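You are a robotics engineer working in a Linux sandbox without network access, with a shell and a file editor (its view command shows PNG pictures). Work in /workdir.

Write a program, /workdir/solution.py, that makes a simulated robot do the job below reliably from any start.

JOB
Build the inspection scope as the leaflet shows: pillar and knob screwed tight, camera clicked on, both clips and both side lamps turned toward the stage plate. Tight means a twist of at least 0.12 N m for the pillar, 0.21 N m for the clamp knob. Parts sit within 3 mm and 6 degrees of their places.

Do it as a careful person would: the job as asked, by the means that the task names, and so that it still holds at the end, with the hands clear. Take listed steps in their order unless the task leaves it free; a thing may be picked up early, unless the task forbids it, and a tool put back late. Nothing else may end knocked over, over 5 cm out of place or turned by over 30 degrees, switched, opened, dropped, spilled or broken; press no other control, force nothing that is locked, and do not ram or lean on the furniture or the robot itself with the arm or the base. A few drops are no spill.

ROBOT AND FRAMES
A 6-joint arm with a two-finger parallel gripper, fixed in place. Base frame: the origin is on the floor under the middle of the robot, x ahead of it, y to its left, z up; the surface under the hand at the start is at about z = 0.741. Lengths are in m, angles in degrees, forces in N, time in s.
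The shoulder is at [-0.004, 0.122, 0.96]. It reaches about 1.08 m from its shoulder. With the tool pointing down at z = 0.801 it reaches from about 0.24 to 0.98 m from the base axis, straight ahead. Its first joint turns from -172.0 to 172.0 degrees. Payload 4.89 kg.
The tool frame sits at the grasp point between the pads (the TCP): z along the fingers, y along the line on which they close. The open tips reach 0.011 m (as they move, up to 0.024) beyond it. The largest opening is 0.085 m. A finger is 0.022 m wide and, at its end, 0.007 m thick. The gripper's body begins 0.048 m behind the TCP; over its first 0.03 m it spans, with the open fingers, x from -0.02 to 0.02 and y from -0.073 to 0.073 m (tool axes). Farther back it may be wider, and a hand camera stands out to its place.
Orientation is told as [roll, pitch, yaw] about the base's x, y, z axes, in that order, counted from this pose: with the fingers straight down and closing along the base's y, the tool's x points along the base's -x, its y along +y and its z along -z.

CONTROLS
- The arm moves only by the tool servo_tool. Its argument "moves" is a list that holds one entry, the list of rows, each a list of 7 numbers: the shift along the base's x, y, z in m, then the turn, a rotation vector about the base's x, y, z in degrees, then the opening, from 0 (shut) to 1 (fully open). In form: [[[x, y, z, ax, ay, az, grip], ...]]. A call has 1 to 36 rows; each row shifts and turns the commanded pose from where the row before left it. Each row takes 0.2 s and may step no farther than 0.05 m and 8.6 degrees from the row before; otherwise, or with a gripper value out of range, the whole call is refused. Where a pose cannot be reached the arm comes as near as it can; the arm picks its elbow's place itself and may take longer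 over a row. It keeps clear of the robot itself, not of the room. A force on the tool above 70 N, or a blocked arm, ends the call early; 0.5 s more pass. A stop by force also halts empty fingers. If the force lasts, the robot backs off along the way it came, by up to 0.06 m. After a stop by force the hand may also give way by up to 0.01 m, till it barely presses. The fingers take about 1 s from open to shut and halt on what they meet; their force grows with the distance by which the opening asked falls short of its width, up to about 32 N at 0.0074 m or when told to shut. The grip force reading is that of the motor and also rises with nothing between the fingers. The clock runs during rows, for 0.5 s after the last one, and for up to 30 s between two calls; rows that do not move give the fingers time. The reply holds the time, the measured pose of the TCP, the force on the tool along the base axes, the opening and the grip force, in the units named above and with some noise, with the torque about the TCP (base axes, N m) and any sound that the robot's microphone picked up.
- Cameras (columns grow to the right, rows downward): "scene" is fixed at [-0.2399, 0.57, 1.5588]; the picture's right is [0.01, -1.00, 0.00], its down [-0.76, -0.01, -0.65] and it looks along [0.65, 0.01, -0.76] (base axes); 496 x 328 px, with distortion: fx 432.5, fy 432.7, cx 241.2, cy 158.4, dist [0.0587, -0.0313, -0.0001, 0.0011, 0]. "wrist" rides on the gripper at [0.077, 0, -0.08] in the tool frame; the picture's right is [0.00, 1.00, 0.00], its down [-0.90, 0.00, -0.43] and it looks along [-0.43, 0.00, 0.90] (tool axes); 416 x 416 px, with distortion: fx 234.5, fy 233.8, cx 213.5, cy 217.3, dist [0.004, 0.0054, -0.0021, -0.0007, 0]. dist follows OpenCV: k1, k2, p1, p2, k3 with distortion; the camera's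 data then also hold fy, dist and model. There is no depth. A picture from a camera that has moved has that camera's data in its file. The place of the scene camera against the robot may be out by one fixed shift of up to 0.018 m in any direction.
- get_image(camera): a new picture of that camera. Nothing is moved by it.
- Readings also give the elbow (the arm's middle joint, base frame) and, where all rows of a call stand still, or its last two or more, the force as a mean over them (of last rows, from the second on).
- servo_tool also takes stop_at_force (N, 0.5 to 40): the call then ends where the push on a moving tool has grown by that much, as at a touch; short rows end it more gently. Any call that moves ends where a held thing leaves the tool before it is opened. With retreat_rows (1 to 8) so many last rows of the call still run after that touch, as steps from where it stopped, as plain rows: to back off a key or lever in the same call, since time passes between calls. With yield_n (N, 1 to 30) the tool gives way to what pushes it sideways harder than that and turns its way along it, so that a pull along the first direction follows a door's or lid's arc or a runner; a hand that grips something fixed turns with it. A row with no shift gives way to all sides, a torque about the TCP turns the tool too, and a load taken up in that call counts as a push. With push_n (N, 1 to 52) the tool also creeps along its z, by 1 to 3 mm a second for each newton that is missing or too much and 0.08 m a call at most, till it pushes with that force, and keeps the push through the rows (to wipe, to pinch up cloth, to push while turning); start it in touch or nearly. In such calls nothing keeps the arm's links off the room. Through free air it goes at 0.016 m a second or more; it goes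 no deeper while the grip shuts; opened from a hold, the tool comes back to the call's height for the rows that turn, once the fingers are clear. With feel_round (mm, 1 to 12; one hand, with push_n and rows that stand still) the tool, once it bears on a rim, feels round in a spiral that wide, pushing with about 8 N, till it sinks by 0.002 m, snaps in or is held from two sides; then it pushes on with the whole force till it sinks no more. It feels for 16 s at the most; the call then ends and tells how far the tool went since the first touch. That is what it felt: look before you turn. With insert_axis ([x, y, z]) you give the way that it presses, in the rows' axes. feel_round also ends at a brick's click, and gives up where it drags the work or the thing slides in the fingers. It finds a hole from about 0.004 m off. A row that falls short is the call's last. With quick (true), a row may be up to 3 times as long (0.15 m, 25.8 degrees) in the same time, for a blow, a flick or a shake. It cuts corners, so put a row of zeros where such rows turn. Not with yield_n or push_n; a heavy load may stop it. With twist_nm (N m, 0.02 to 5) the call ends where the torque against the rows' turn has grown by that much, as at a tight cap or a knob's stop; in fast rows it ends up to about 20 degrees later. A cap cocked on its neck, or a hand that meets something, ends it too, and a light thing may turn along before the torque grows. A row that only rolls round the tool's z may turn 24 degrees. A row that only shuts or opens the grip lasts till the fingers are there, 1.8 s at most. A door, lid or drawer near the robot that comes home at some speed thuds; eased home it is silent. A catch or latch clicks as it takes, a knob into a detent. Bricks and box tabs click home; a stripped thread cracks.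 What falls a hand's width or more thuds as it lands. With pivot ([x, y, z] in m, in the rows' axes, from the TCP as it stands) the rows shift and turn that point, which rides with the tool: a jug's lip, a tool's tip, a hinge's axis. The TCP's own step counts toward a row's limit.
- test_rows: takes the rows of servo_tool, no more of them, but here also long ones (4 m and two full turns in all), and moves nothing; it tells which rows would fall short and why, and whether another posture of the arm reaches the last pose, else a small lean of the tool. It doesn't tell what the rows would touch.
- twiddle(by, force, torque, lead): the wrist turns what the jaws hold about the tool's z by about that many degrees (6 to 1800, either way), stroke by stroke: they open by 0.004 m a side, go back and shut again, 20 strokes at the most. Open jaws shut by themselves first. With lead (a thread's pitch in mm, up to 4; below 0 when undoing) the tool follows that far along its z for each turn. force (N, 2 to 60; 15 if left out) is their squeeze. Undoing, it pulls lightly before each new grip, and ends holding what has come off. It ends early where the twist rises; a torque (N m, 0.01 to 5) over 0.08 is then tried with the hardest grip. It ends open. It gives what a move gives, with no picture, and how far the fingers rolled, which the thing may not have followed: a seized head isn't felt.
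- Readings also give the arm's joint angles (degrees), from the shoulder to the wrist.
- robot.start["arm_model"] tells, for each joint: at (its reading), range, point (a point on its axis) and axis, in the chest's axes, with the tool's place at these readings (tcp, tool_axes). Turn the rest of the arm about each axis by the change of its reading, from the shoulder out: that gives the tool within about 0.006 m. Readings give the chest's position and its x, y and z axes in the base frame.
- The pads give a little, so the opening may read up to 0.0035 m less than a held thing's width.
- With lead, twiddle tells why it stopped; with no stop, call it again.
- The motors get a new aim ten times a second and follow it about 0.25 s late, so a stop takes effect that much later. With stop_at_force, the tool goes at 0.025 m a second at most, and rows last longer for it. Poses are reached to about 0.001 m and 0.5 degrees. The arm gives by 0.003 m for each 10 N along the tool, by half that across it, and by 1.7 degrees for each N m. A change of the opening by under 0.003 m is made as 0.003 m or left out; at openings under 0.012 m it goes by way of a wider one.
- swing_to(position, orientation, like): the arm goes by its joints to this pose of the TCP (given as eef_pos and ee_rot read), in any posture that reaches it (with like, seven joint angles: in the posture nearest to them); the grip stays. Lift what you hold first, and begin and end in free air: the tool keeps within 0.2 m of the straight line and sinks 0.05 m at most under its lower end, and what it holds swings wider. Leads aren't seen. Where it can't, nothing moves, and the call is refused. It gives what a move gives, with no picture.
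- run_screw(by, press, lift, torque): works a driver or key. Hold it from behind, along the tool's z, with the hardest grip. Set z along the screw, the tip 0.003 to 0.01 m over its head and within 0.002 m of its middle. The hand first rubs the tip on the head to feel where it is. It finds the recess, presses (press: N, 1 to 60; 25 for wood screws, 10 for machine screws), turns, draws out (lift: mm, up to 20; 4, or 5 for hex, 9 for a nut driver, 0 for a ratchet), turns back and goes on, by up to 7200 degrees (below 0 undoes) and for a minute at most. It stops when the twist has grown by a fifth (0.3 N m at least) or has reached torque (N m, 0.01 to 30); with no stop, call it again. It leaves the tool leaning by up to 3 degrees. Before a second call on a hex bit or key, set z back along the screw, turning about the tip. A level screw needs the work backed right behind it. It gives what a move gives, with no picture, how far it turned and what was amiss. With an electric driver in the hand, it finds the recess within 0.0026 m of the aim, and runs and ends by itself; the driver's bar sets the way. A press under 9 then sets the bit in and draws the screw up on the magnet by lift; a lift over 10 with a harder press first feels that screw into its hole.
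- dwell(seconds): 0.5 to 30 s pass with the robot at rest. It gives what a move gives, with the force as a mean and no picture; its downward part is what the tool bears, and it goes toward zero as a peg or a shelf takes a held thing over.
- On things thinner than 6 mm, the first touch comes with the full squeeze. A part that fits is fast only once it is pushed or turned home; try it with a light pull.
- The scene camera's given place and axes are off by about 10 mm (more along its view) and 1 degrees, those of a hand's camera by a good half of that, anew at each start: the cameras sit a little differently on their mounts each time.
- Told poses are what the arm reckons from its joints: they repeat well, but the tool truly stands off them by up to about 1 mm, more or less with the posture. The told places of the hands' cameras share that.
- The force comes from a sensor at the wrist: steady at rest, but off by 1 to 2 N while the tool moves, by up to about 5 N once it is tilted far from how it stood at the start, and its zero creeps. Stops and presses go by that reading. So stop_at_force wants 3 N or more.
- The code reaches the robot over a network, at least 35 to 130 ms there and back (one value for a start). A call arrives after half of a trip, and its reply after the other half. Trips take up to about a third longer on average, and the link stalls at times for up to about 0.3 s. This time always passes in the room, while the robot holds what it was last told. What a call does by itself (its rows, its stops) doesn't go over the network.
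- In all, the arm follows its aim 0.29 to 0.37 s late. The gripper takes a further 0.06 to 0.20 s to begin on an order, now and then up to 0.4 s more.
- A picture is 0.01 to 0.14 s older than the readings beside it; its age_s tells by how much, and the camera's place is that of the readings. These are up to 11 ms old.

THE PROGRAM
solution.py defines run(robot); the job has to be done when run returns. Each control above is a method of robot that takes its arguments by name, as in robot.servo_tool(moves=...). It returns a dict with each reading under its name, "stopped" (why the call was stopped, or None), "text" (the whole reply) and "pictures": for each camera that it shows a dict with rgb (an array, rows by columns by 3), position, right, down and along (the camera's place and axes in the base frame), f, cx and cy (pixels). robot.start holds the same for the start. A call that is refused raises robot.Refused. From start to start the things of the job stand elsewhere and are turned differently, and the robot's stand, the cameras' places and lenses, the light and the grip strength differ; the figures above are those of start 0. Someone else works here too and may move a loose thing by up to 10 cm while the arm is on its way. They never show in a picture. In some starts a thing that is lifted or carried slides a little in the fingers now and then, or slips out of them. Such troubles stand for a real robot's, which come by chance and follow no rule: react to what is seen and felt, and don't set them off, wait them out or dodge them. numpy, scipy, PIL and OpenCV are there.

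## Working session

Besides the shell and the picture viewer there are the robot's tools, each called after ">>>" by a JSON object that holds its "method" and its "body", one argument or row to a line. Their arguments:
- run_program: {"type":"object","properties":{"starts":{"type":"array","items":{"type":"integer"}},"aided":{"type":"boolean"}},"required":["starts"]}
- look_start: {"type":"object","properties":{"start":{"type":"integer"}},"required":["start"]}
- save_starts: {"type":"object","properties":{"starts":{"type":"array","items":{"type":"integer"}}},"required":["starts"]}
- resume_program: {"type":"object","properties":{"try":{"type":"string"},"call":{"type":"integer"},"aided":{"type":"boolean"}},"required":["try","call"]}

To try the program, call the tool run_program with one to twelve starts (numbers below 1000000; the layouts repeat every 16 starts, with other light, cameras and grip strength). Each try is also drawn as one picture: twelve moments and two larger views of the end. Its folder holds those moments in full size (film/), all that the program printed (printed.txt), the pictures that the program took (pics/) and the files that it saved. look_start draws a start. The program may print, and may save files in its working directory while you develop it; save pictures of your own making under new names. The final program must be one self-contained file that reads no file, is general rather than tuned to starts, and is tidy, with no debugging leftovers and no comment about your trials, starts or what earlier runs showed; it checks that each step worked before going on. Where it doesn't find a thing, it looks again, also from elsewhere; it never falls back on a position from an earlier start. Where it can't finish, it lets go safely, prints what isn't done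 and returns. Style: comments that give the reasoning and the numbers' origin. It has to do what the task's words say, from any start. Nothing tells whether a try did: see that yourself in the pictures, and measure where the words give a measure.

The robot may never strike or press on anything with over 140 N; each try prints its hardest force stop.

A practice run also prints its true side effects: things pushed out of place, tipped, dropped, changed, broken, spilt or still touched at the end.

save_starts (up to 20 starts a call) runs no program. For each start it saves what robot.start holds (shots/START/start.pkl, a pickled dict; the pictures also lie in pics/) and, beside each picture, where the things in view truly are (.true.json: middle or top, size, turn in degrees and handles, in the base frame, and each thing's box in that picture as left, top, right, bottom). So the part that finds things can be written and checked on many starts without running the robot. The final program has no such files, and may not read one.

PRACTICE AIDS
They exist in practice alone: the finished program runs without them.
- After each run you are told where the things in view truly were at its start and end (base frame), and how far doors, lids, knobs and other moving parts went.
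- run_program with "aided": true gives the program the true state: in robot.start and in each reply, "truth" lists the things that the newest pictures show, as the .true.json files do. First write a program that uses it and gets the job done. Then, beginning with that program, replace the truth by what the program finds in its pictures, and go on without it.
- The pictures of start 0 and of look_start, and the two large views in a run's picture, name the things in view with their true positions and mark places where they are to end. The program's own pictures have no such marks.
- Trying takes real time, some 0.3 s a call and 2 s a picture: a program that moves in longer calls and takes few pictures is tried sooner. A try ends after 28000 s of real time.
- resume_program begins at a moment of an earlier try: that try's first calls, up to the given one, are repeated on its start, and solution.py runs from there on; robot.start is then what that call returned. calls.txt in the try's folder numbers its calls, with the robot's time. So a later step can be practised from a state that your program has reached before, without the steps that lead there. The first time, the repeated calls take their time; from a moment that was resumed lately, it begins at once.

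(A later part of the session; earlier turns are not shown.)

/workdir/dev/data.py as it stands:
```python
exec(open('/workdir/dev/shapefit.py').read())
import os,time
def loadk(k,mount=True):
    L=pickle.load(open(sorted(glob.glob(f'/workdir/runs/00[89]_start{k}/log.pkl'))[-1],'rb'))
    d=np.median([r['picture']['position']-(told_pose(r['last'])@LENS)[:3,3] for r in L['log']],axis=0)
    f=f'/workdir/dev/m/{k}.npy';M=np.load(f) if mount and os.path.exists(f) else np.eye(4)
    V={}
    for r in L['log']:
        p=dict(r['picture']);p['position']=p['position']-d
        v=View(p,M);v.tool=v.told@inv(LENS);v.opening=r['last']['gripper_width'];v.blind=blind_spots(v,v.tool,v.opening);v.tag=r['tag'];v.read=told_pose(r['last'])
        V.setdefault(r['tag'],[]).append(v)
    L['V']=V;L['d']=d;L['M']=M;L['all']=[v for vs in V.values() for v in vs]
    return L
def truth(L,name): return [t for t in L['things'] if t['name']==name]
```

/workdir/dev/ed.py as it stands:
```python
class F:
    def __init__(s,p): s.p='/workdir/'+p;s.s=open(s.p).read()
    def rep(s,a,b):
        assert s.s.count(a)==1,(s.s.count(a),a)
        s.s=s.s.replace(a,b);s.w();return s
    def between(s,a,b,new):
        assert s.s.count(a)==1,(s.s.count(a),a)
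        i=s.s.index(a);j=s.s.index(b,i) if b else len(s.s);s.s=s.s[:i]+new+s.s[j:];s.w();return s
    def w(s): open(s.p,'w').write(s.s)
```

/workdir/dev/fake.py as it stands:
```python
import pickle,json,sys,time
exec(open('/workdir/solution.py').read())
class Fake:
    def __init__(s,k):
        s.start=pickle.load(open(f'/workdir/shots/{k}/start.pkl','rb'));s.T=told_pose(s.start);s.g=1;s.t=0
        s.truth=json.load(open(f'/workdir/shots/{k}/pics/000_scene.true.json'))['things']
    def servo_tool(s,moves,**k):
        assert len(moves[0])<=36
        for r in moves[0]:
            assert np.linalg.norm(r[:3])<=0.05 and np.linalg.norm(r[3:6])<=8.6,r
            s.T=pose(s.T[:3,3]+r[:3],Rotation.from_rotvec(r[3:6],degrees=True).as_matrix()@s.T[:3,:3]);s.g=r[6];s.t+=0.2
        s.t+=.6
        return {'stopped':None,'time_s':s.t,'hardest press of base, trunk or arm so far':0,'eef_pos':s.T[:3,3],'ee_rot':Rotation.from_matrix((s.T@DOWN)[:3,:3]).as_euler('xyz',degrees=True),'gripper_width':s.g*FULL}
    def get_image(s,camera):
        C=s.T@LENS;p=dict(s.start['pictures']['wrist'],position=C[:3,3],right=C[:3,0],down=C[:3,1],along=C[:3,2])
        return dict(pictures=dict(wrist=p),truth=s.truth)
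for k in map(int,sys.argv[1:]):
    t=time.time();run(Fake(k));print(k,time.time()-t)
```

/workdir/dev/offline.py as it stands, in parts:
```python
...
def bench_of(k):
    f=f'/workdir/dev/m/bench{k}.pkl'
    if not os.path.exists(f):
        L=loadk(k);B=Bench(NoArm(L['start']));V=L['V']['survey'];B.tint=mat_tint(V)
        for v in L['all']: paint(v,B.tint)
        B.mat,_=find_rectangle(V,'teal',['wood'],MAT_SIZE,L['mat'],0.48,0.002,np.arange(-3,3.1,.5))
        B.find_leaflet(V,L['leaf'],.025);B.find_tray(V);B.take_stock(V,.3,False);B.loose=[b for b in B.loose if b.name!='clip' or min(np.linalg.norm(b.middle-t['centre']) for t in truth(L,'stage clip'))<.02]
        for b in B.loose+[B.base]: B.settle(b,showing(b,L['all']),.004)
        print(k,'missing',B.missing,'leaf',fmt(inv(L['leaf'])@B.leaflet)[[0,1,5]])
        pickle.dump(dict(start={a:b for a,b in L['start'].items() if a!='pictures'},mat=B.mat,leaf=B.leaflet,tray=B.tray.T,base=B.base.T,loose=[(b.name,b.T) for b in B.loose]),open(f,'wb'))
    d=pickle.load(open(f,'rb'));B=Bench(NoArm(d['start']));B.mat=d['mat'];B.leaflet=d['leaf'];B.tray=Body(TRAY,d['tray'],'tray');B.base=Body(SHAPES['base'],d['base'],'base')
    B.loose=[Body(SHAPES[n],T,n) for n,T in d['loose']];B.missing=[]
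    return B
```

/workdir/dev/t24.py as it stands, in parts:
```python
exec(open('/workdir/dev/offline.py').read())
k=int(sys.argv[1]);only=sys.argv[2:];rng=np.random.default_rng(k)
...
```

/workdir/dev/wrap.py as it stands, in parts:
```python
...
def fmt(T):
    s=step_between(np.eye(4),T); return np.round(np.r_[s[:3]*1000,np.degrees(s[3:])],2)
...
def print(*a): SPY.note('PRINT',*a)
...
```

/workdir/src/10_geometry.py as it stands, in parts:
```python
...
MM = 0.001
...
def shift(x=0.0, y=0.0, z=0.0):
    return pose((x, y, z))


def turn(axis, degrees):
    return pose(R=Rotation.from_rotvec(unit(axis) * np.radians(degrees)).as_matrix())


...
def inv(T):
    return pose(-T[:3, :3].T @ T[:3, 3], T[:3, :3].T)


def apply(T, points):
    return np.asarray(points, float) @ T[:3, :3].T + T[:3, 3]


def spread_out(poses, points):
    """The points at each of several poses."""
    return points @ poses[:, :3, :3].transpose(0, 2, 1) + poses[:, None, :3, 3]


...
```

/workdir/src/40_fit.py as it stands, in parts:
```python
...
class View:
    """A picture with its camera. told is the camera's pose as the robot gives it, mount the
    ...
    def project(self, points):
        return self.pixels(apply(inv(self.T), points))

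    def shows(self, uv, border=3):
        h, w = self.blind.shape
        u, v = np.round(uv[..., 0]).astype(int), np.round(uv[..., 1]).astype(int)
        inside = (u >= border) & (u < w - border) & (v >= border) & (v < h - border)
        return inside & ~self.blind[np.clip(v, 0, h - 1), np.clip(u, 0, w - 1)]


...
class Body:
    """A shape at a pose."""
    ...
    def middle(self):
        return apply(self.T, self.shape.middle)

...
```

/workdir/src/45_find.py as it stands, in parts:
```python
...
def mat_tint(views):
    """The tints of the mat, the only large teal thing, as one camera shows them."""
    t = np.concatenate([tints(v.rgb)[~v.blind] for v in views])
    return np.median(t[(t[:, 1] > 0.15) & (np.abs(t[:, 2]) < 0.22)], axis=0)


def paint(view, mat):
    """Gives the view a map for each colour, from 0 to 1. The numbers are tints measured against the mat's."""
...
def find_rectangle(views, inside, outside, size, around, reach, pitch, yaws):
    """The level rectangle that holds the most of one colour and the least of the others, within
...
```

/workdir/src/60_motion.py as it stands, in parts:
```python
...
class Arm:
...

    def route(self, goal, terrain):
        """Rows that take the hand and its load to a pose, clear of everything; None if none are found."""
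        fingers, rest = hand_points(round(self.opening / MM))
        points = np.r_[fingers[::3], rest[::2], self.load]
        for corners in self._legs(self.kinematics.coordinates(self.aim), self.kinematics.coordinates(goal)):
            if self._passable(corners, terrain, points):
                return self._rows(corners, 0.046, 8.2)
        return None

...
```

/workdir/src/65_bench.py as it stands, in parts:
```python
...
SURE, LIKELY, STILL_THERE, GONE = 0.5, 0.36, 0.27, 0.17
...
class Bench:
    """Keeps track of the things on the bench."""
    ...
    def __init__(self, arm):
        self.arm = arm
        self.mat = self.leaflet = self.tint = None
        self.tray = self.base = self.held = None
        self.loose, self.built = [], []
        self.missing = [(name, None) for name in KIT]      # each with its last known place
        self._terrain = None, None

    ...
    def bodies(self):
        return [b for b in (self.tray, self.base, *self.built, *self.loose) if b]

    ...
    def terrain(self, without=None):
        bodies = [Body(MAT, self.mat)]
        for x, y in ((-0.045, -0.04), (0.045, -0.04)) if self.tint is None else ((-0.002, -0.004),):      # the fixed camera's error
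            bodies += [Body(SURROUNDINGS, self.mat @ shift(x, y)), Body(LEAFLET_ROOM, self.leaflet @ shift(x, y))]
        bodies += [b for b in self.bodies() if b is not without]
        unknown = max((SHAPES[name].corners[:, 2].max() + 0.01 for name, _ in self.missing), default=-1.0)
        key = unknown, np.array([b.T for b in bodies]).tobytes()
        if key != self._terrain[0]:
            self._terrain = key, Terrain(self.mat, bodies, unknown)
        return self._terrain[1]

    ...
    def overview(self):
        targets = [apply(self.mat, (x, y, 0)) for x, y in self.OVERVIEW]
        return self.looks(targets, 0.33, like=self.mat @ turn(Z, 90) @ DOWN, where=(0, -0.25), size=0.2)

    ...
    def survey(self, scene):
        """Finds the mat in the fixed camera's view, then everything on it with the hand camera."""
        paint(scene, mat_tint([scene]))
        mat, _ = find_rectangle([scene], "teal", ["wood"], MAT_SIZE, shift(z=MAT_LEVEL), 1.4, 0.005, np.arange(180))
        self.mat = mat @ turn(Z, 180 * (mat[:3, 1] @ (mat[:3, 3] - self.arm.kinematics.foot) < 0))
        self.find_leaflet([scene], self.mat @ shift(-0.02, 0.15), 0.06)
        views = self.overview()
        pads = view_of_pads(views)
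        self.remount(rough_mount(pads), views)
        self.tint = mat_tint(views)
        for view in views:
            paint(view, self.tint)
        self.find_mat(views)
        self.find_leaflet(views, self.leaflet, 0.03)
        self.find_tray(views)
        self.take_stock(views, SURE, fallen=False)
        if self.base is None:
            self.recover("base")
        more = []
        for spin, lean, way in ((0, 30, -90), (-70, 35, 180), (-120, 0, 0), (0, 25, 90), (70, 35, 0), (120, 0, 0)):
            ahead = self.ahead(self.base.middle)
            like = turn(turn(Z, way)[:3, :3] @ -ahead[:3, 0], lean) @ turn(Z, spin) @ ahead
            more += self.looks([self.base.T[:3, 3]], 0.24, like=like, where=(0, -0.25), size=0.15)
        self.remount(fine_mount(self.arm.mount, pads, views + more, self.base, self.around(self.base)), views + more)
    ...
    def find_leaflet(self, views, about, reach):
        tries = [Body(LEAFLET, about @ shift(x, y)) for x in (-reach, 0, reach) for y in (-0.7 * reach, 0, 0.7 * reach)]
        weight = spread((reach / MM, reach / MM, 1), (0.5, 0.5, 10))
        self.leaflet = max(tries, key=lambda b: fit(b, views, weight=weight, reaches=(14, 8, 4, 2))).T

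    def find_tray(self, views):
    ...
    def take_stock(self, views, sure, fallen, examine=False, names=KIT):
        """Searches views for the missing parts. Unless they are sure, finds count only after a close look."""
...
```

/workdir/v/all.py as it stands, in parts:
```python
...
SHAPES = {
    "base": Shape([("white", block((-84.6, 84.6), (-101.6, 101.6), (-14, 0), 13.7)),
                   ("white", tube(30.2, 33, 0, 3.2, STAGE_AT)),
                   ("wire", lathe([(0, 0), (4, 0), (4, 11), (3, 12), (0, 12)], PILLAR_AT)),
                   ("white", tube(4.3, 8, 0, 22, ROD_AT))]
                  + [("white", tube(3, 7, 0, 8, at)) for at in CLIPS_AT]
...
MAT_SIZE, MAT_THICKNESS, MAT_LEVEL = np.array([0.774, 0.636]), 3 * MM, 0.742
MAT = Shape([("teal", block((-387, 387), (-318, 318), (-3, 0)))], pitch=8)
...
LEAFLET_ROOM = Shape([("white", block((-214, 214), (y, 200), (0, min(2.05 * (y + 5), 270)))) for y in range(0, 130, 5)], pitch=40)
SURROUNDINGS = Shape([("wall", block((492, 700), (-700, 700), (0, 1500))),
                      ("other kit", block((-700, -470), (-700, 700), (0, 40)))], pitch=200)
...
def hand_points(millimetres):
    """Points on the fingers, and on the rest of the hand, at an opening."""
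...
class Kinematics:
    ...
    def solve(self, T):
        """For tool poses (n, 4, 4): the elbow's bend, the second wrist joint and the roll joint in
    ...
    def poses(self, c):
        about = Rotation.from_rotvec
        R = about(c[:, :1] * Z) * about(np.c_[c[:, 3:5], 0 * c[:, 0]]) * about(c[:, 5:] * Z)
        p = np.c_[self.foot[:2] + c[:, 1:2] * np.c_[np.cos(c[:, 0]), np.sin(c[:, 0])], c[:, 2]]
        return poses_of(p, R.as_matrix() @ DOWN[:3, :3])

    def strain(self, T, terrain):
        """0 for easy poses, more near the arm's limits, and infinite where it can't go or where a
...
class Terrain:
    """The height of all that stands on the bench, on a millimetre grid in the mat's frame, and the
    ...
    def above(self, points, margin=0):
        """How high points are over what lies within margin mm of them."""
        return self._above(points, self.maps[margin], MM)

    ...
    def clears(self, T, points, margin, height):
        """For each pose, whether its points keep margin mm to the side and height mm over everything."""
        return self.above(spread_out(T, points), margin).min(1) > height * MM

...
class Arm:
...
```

```bash
cd /workdir && cat > dev/t26.py <<'E'
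exec(open('/workdir/dev/offline.py').read())
src=open('/workdir/dev/fake.py').read();exec(src[src.index('class Fake'):src.index('for k in map')]);import json
for k in map(int,sys.argv[1:]):
    R=Fake(k);R.Refused=KeyError;Bt=bench_of(k);arm=Arm(R);B=Bench(arm);poses=[];f0=arm.follow
    arm.follow=lambda P,*a,**kw:(poses.extend(P),f0(P,*a,**kw))[1]
    scene=View(R.start['pictures']['scene']);paint(scene,mat_tint([scene]))
    mat,_=find_rectangle([scene],"teal",["wood"],MAT_SIZE,shift(z=MAT_LEVEL),1.4,0.005,np.arange(180))
    B.mat=mat@turn(Z,180*(mat[:3,1]@(mat[:3,3]-arm.kinematics.foot)<0));B.find_leaflet([scene],B.mat@shift(-.02,.15),.06)
    V=B.overview();T=np.array(poses);b,r=arm.kinematics.solve(T)[3:];ter=Bt.terrain()
    pts=np.concatenate(hand_points(85))[::5]
    wall=max((apply(inv(Bt.mat),b)[...,0]+r).max(),apply(inv(Bt.mat),spread_out(T,pts))[...,0].max())
    seen=[sum(bool(v.shows(v.project(x.middle[None]))[0]) and np.linalg.norm(v.eye-x.middle)<.5 for v in V) for x in Bt.loose]
    print(k,len(V),'wall gap %.0f'%((.492-wall)*1000),'clear',[m for m in (25,15,7,3,0) if ter.clears(T,pts,m,0).all()][:1],'seen',sorted(seen)[:3],end=' || ' if k%2==0 else '\n',flush=True)
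E
(timeout 500 python dev/t26.py 0 1 2 3 4 5 6 7 > v/a.txt 2>&1 &) ; timeout 500 python dev/t26.py 8 9 10 11 12 13 14 15 > v/b.txt 2>&1; sleep 5; cat v/a.txt v/b.txt | cut -c1-200
```

```text
0 9 wall gap 69 clear [25] seen [np.int64(2), np.int64(2), np.int64(3)] || 1 9 wall gap 85 clear [25] seen [np.int64(2), np.int64(2), np.int64(2)]
2 9 wall gap 50 clear [3] seen [np.int64(2), np.int64(2), np.int64(2)] || 3 9 wall gap 100 clear [25] seen [np.int64(2), np.int64(2), np.int64(2)]
4 9 wall gap 106 clear [25] seen [np.int64(2), np.int64(2), np.int64(2)] || 5 9 wall gap 83 clear [25] seen [np.int64(2), np.int64(2), np.int64(2)]
6 9 wall gap 89 clear [25] seen [np.int64(2), np.int64(2), np.int64(2)] || 7 9 wall gap 106 clear [25] seen [np.int64(1), np.int64(2), np.int64(2)]
Traceback (most recent call last):
  File "/workdir/dev/t26.py", line 9, in <module>
    V=B.overview();T=np.array(poses);b,r=arm.kinematics.solve(T)[3:];ter=Bt.terrain()
                                         ~~~~~~~~~~~~~~~~~~~~^^^
  File "/workdir/src/50_arm.py", line 105, in solve
    tool = T[:, :3, 2]
           ~^^^^^^^^^^
IndexError: too many indices for array: array is 1-dimensional, but 3 were indexed
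```

```bash
cd /workdir && python - <<'E'
exec(open('/workdir/dev/ed.py').read())
f=F('src/65_bench.py')
f.between("        bodies = [Body(MAT, self.mat)]\n","        bodies += [b for b in self.bodies()","""        bodies = [Body(MAT, self.mat), Body(SURROUNDINGS, self.mat @ shift(x=-self.wall_margin))]
        bodies += [Body(LEAFLET_ROOM, self.leaflet @ shift(x, -self.leaflet_margin)) for x in (-self.leaflet_margin, self.leaflet_margin)]
""")
f.rep("""        self.tray = self.base = self.held = None
""","""        self.wall_margin = self.leaflet_margin = 0.045      # the fixed camera places things no better
        self.tray = self.base = self.held = None
""")
f.rep("""        views = self.overview()
        pads""","""        while self.wall_margin > 0 and not self.arm.is_free(self.terrain()):      # the arm can't be in the wall
            self.wall_margin -= 0.01
        views = self.overview()
        pads""")
f.rep("""        self.find_tray(views)
        self.take_stock(views, SURE, fallen=False)""","""        self.wall_margin, self.leaflet_margin = 0.006, 0.004
        self.find_tray(views)
        self.take_stock(views, SURE, fallen=False)""")
f=F('src/60_motion.py')
f.rep('''    def route(self, goal, terrain):''','''    def is_free(self, terrain):
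        points = np.concatenate(hand_points(round(self.opening / MM)))
        return np.isfinite(self.kinematics.strain(self.aim[None], terrain))[0] and terrain.clears(self.aim[None], points, 15, 15)[0]

    def route(self, goal, terrain):''')
f=F('dev/t26.py')
f.rep("    V=B.overview()","    while B.wall_margin>0 and not arm.is_free(B.terrain()): B.wall_margin-=.01\n    V=B.overview()")
f.rep("'seen',sorted(seen)[:3]","'m %.3f'%B.wall_margin,'leaf',fmt(inv(Bt.leaflet)@B.leaflet)[[0,1,5]].round(),'seen',*sorted(seen)[:3]")
f=F('dev/offline.py')
f.rep("    B.loose=[Body(SHAPES[n]","    B.wall_margin,B.leaflet_margin=.006,.004\n    B.loose=[Body(SHAPES[n]")
E
(timeout 500 python dev/t26.py 2 3 14 15 > v/a.txt 2>&1 &) ; timeout 500 python dev/t26.py 8 9 10 11 12 13 > v/b.txt 2>&1; sleep 1; cat v/a.txt v/b.txt | cut -c1-200
```

```text
2 9 wall gap 50 clear [25] m 0.045 leaf [  5. -11.   1.] seen 2 2 2 || 3 9 wall gap 100 clear [25] m 0.045 leaf [11. -1. -1.] seen 2 2 2
14 9 wall gap 98 clear [25] m 0.045 leaf [-3. -8.  1.] seen 2 2 2 || 15 9 wall gap 49 clear [25] m 0.045 leaf [-28.   8.   2.] seen 2 2 2
8 9 wall gap 76 clear [25] m 0.025 leaf [-34.  13.   1.] seen 2 2 2 || 9 9 wall gap 105 clear [25] m 0.045 leaf [-1. 41.  2.] seen 2 2 2
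10 9 wall gap 57 clear [25] m 0.045 leaf [25. 22.  0.] seen 2 2 3 || 11 9 wall gap 85 clear [25] m 0.045 leaf [  7. -19.   1.] seen 2 2 2
12 9 wall gap 94 clear [25] m 0.045 leaf [-6. -2.  1.] seen 2 2 2 || 13 9 wall gap 66 clear [25] m 0.045 leaf [-15.  -1.   2.] seen 2 2 2
```

```bash
cd /workdir && cat > dev/t27.py <<'E'
s=open('/workdir/dev/t26.py').read()
s=s.replace("    V=B.overview()","""    def ter_old(without=None,c={}):
        if not c:
            bs=[Body(MAT,B.mat)]
            for x,y in((-.045,-.04),(.045,-.04)): bs+=[Body(SURROUNDINGS,B.mat@shift(x,y)),Body(LEAFLET_ROOM,B.leaflet@shift(x,y))]
            c[0]=Terrain(B.mat,bs,.158)
        return c[0]
    B.terrain=ter_old
    V=B.overview()""")
s+="""
    P=spread_out(T,pts);a=ter.above(P,7);i,j=np.unravel_index(a.argmin(),a.shape);print(i,len(T),a.min(),apply(inv(Bt.mat),P[i,j]),B.terrain().above(P[i,j]),apply(inv(Bt.mat),Bt.leaflet[:3,3]))
"""
exec(s)
E
timeout 200 python dev/t27.py 2
```

```text
2 9 wall gap 50 clear [25] m 0.045 leaf [  5. -11.   1.] seen 2 2 2 || 79 81 0.07911652272756275 [ 0.304  -0.0296  0.2113] 0.05334773605878529 [0.0013 0.1622 0.0035]
```

```bash
cd /workdir && ls && cat build.sh && wc -l src/*.py && cat dev/wrap.py && cat dev/sum.sh dev/lg.sh
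```

```text
build.sh
dev
pics
runs
shots
solution.py
src
start0
v
#!/bin/bash
# build.sh LAST [try step]
cd /workdir; cat src/*.py dev/wrap.py > solution.py
echo "LAST=$1" >> solution.py
if [ -n "$2" ]; then f=$(ls runs/$2*/state_$(printf %02d $3).txt); echo "STATE='$(cut -d' ' -f2 $f)'" >> solution.py; echo "resume $(dirname $f) call $(cut -d' ' -f1 $f)"; else echo "STATE=None" >> solution.py; fi
python -c "import ast;ast.parse(open('solution.py').read())"
    99 src/10_geometry.py
   132 src/20_shapes.py
    69 src/30_models.py
   222 src/40_fit.py
   274 src/45_find.py
   158 src/50_arm.py
    58 src/55_terrain.py
   211 src/60_motion.py
    49 src/62_calibrate.py
   293 src/65_bench.py
   234 src/70_grasp.py
    39 src/75_steps.py
   171 src/80_hand.py
   468 src/85_job.py
  2477 total


# ================================================================= practice wrapper
import builtins, pickle, sys, time, traceback, base64, zlib
np.set_printoptions(precision=2, suppress=True, linewidth=200)
def fmt(T):
    s=step_between(np.eye(4),T); return np.round(np.r_[s[:3]*1000,np.degrees(s[3:])],2)
PLAIN={"joints allow a turn about the tool's z of",'time_s','eef_pos','ee_rot','wrist_force','mean force','wrist_torque','gripper_width','grasp_force','joint angles','elbow','chest position','chest axes'};LOUD={'pass_rim'}
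class Spy:
    def __init__(s,r,n=0): s.r=r;s.start=r.start;s.n=n;s.Refused=r.Refused;s.last=r.start;s.truth=[];s.log=open('log.txt','w')
    def note(s,*a): builtins.print(s.n,*a,file=s.log,flush=True)
    def __getattr__(s,name):
        def call(**k):
            r=getattr(s.r,name)(**k);s.n+=1
            if r.get('truth'): s.truth=r['truth']
            if name=='get_image': return r
            s.last=r;f=sys._getframe(1);who=[]
            while f and len(who)<2:
                if f.f_code.co_name not in('follow','line','reach','move','<lambda>','inner'): who.append(f.f_code.co_name)
                f=f.f_back
            extra=[l for l in r['text'].split('\n') if l.split(':')[0] not in PLAIN and not l.startswith('stopped')]
            F=np.array(r.get('mean force',r['wrist_force']))
            if r['stopped'] or extra or np.linalg.norm(F)>4 or who[0] in LOUD:
                s.note('/'.join(who),np.round(np.array(r['eef_pos'])*1000,1),'F',F.round(1),'M',(np.array(r['wrist_torque'])*100).round().astype(int),'w%.1f'%(r['gripper_width']*1000),(r['stopped'] or '')[:60],*extra)
            return r
        return call
def overlay(view,centre,half,sc,bodies,label):
    u=view.project(np.array([centre]))[0];M=np.array([[sc,0,-(u[0]-half)*sc],[0,sc,-(u[1]-half)*sc]],float)
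    im=cv2.warpAffine(view.rgb[:,:,::-1],M,(int(2*half*sc),)*2,flags=cv2.INTER_CUBIC);im=(255*(im/255.)**.65).astype(np.uint8)
    for b in bodies:
        e=visible_edges(view,b,[o for o in bodies if o is not b],4.0)
        for q in e.uv@M[:,:2].T+M[:,2]: cv2.circle(im,(int(q[0]*8),int(q[1]*8)),6,(0,0,255) if b is bodies[0] else (0,255,0),-1,cv2.LINE_AA,3)
    cv2.putText(im,label,(3,16),0,.5,(0,255,255),1);cv2.imwrite('o_%04d.png'%SPY.n,im)
def after(cls,name):
    def deco(fn):
        old=getattr(cls,name) if isinstance(cls,type) else cls[name]
        def inner(*a,**k):
            pre=getattr(fn,'pre',lambda *a,**k:None)(*a,**k);r=old(*a,**k);fn(r,pre,*a,**k);return r
        setattr(cls,name,inner) if isinstance(cls,type) else cls.__setitem__(name,inner)
        return fn
    return deco
@after(Hand,'sight')
def _s(r,pre,s,view):
    b=s.bench.held;c=s.grasp.contact;SPY.note('sight',b.name,'%.2f'%b.likeness,fmt(inv(pre@c)@s.arm.in_hand@c))
    overlay(view,b.T[:3,3],80,2,[b,s.bench.base]+s.bench.built,'%d %s %.2f'%(SPY.n,b.name,b.likeness))
_s.pre=lambda s,view:s.arm.in_hand
@after(Builder,'aims')
def _a(r,pre,s,step,yaw,view): SPY.note('aims base',fmt(inv(pre)@s.bench.base.T)[:3],'aim',*[fmt(inv(s.bench.base.T@step.seat)@T)[:3] for T in r],'part',fmt(inv(r[0])@s.hand.part)[:5],'lag',fmt(inv(s.arm.aim)@s.arm.tool))
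_a.pre=lambda s,*a:s.bench.base.T
@after(Bench,'examine')
def _e(r,pre,s,body,*a):
    SPY.note('examine',body.name,r,'%.2f'%body.likeness,fmt(inv(pre)@body.T),'tilt %.0f'%tilt_of(body.T),np.round(apply(inv(s.mat),body.middle)*1000))
    if getattr(body,'views',None): overlay(body.views[-1],body.middle,80,2,[body],'%d ex %s %.2f'%(SPY.n,body.name,body.likeness))
_e.pre=lambda s,body,*a:body.T
@after(globals(),'plan_move')
def _p(r,pre,k,t,m,body,*a):
    g=r[0];SPY.note('plan',body.name,g and '%.1f lean %d/%d'%(g.cost,tilt_of(body.T@g.T@DOWN),tilt_of(g.goal@g.T@DOWN)),r[1],g and fmt(g.T@shift(z=tip_reach(g.width)))[:3])
@after(Builder,'confirm')
def _c(r,pre,s,step,body): SPY.note('confirm',body.name,r,'%.2f'%body.likeness,s.bench.base and fmt(inv(s.seat_of(step))@body.T))
@after(Builder,'lower')
def _l(r,pre,s,*a): SPY.note('home',fmt(inv(r[0])@s.hand.part)[:3],(s.arm.feel()-r[1])[:3])
@after(Builder,'inspect')
def _i(r,pre,s,body,*a):
    if body.name in('lens arm','ring lamp') and hasattr(body,'step'): SPY.note('inspect arm',body.name,'%.2f'%body.likeness,fmt(inv(s.seat_of(body.step))@body.T))
@after(Bench,'recover')
def _r(r,pre,s,name): SPY.note('recovered',name)
@after(globals(),'front_first')
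def _f(r,pre,*a): SPY.note('front %.2f yaw %.0f'%(r[1],yaw_of(r[0])))
@after(Hand,'take')
def _t(r,pre,s,body,g): SPY.note('took',body.name,'w%.1f'%(s.arm.opening*1000),fmt(s.arm.in_hand@g.T))
def print(*a): SPY.note('PRINT',*a)
class Pk(pickle.Pickler):
    def persistent_id(s,o):
        for k,v in SHARED.items():
            if v is o: return k
        return 'none' if isinstance(o,(View,Terrain)) else None
class Uk(pickle.Unpickler):
    def persistent_load(s,k): return SHARED.get(k)
    def find_class(s,m,n): return globals()[n] if n in('Builder','Arm','Bench','Hand','Body','Kinematics','Grasp','Step') else super().find_class(m,n)
def snapshot(b,i):
    import io
    b.bench._terrain=None,None;f=io.BytesIO();Pk(f).dump((b,i,SPY.n));open('state_%02d.txt'%i,'w').write('%d %s'%(SPY.n,base64.b64encode(zlib.compress(f.getvalue())).decode()))
def run(robot):
    import io,types
    global SPY,SHARED
    SPY=Spy(robot);SHARED={'robot':SPY,'TRAY':TRAY,**{'s'+k:v for k,v in SHAPES.items()},**{'step%d'%i:s for i,s in enumerate(STEPS)}}
    if __name__ not in sys.modules or not hasattr(sys.modules[__name__],'Builder'):
        m=types.ModuleType(__name__);m.__dict__.update(globals());sys.modules[__name__]=m
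    if STATE: b,first,SPY.n=Uk(io.BytesIO(zlib.decompress(base64.b64decode(STATE)))).load()
    else:
        b,first=Builder(SPY),0;b.bench.survey(View(robot.start['pictures']['scene']))
        SPY.note('survey',fmt(b.arm.mount),b.bench.missing,[(p.name,round(p.likeness,2)) for p in b.bench.loose])
    for i,step in list(enumerate(STEPS))[first:LAST]:
        snapshot(b,i);SPY.note('=====',i,step.name,'t=%.0f'%SPY.last['time_s'])
        try: b.do(step)
        except Exception:
            builtins.print('FAILED at',i,step.name,traceback.format_exc().strip().split('\n')[-1]);SPY.note(traceback.format_exc());b.retire(step);return
    snapshot(b,LAST)
    if LAST==16: b.retire(step);SPY.note('retired')
#!/bin/bash
# sum.sh RUN... : steps, troubles and the arms' yaw
for r in "$@"; do echo "## $r"; awk '/=====/{printf "%s:%s ",$1,$3} /PRINT/{$2="";printf "\n  !%s ",$0} /recovered/{printf "(rec %s) ",$3} /inspect arm lens/{y=$NF=="]"?$(NF-1):$NF; sub(/]/,"",y); printf "<%.1f> ",y} /confirm .* False/{printf "(%s unconfirmed %s) ",$3,$5} /retired/{printf "END"}' /workdir/runs/$r/log.txt | cut -c1-600 | head -${N:-12}; echo; done
#!/bin/bash
# lg.sh TRY FROM TO [pattern]
awk -v a=$2 -v b=$3 '$1+0>=a && $1+0<=b' /workdir/runs/$1/log.txt | grep -E "${4:-.}" | sed 's/stopped in row \([0-9]*\): the force on the tool changed by as much a*s*/STOP\1/; s/joints allow.*\]//; s/  */ /g; s/\[ /[/g' | cut -c1-${5:-140}
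```

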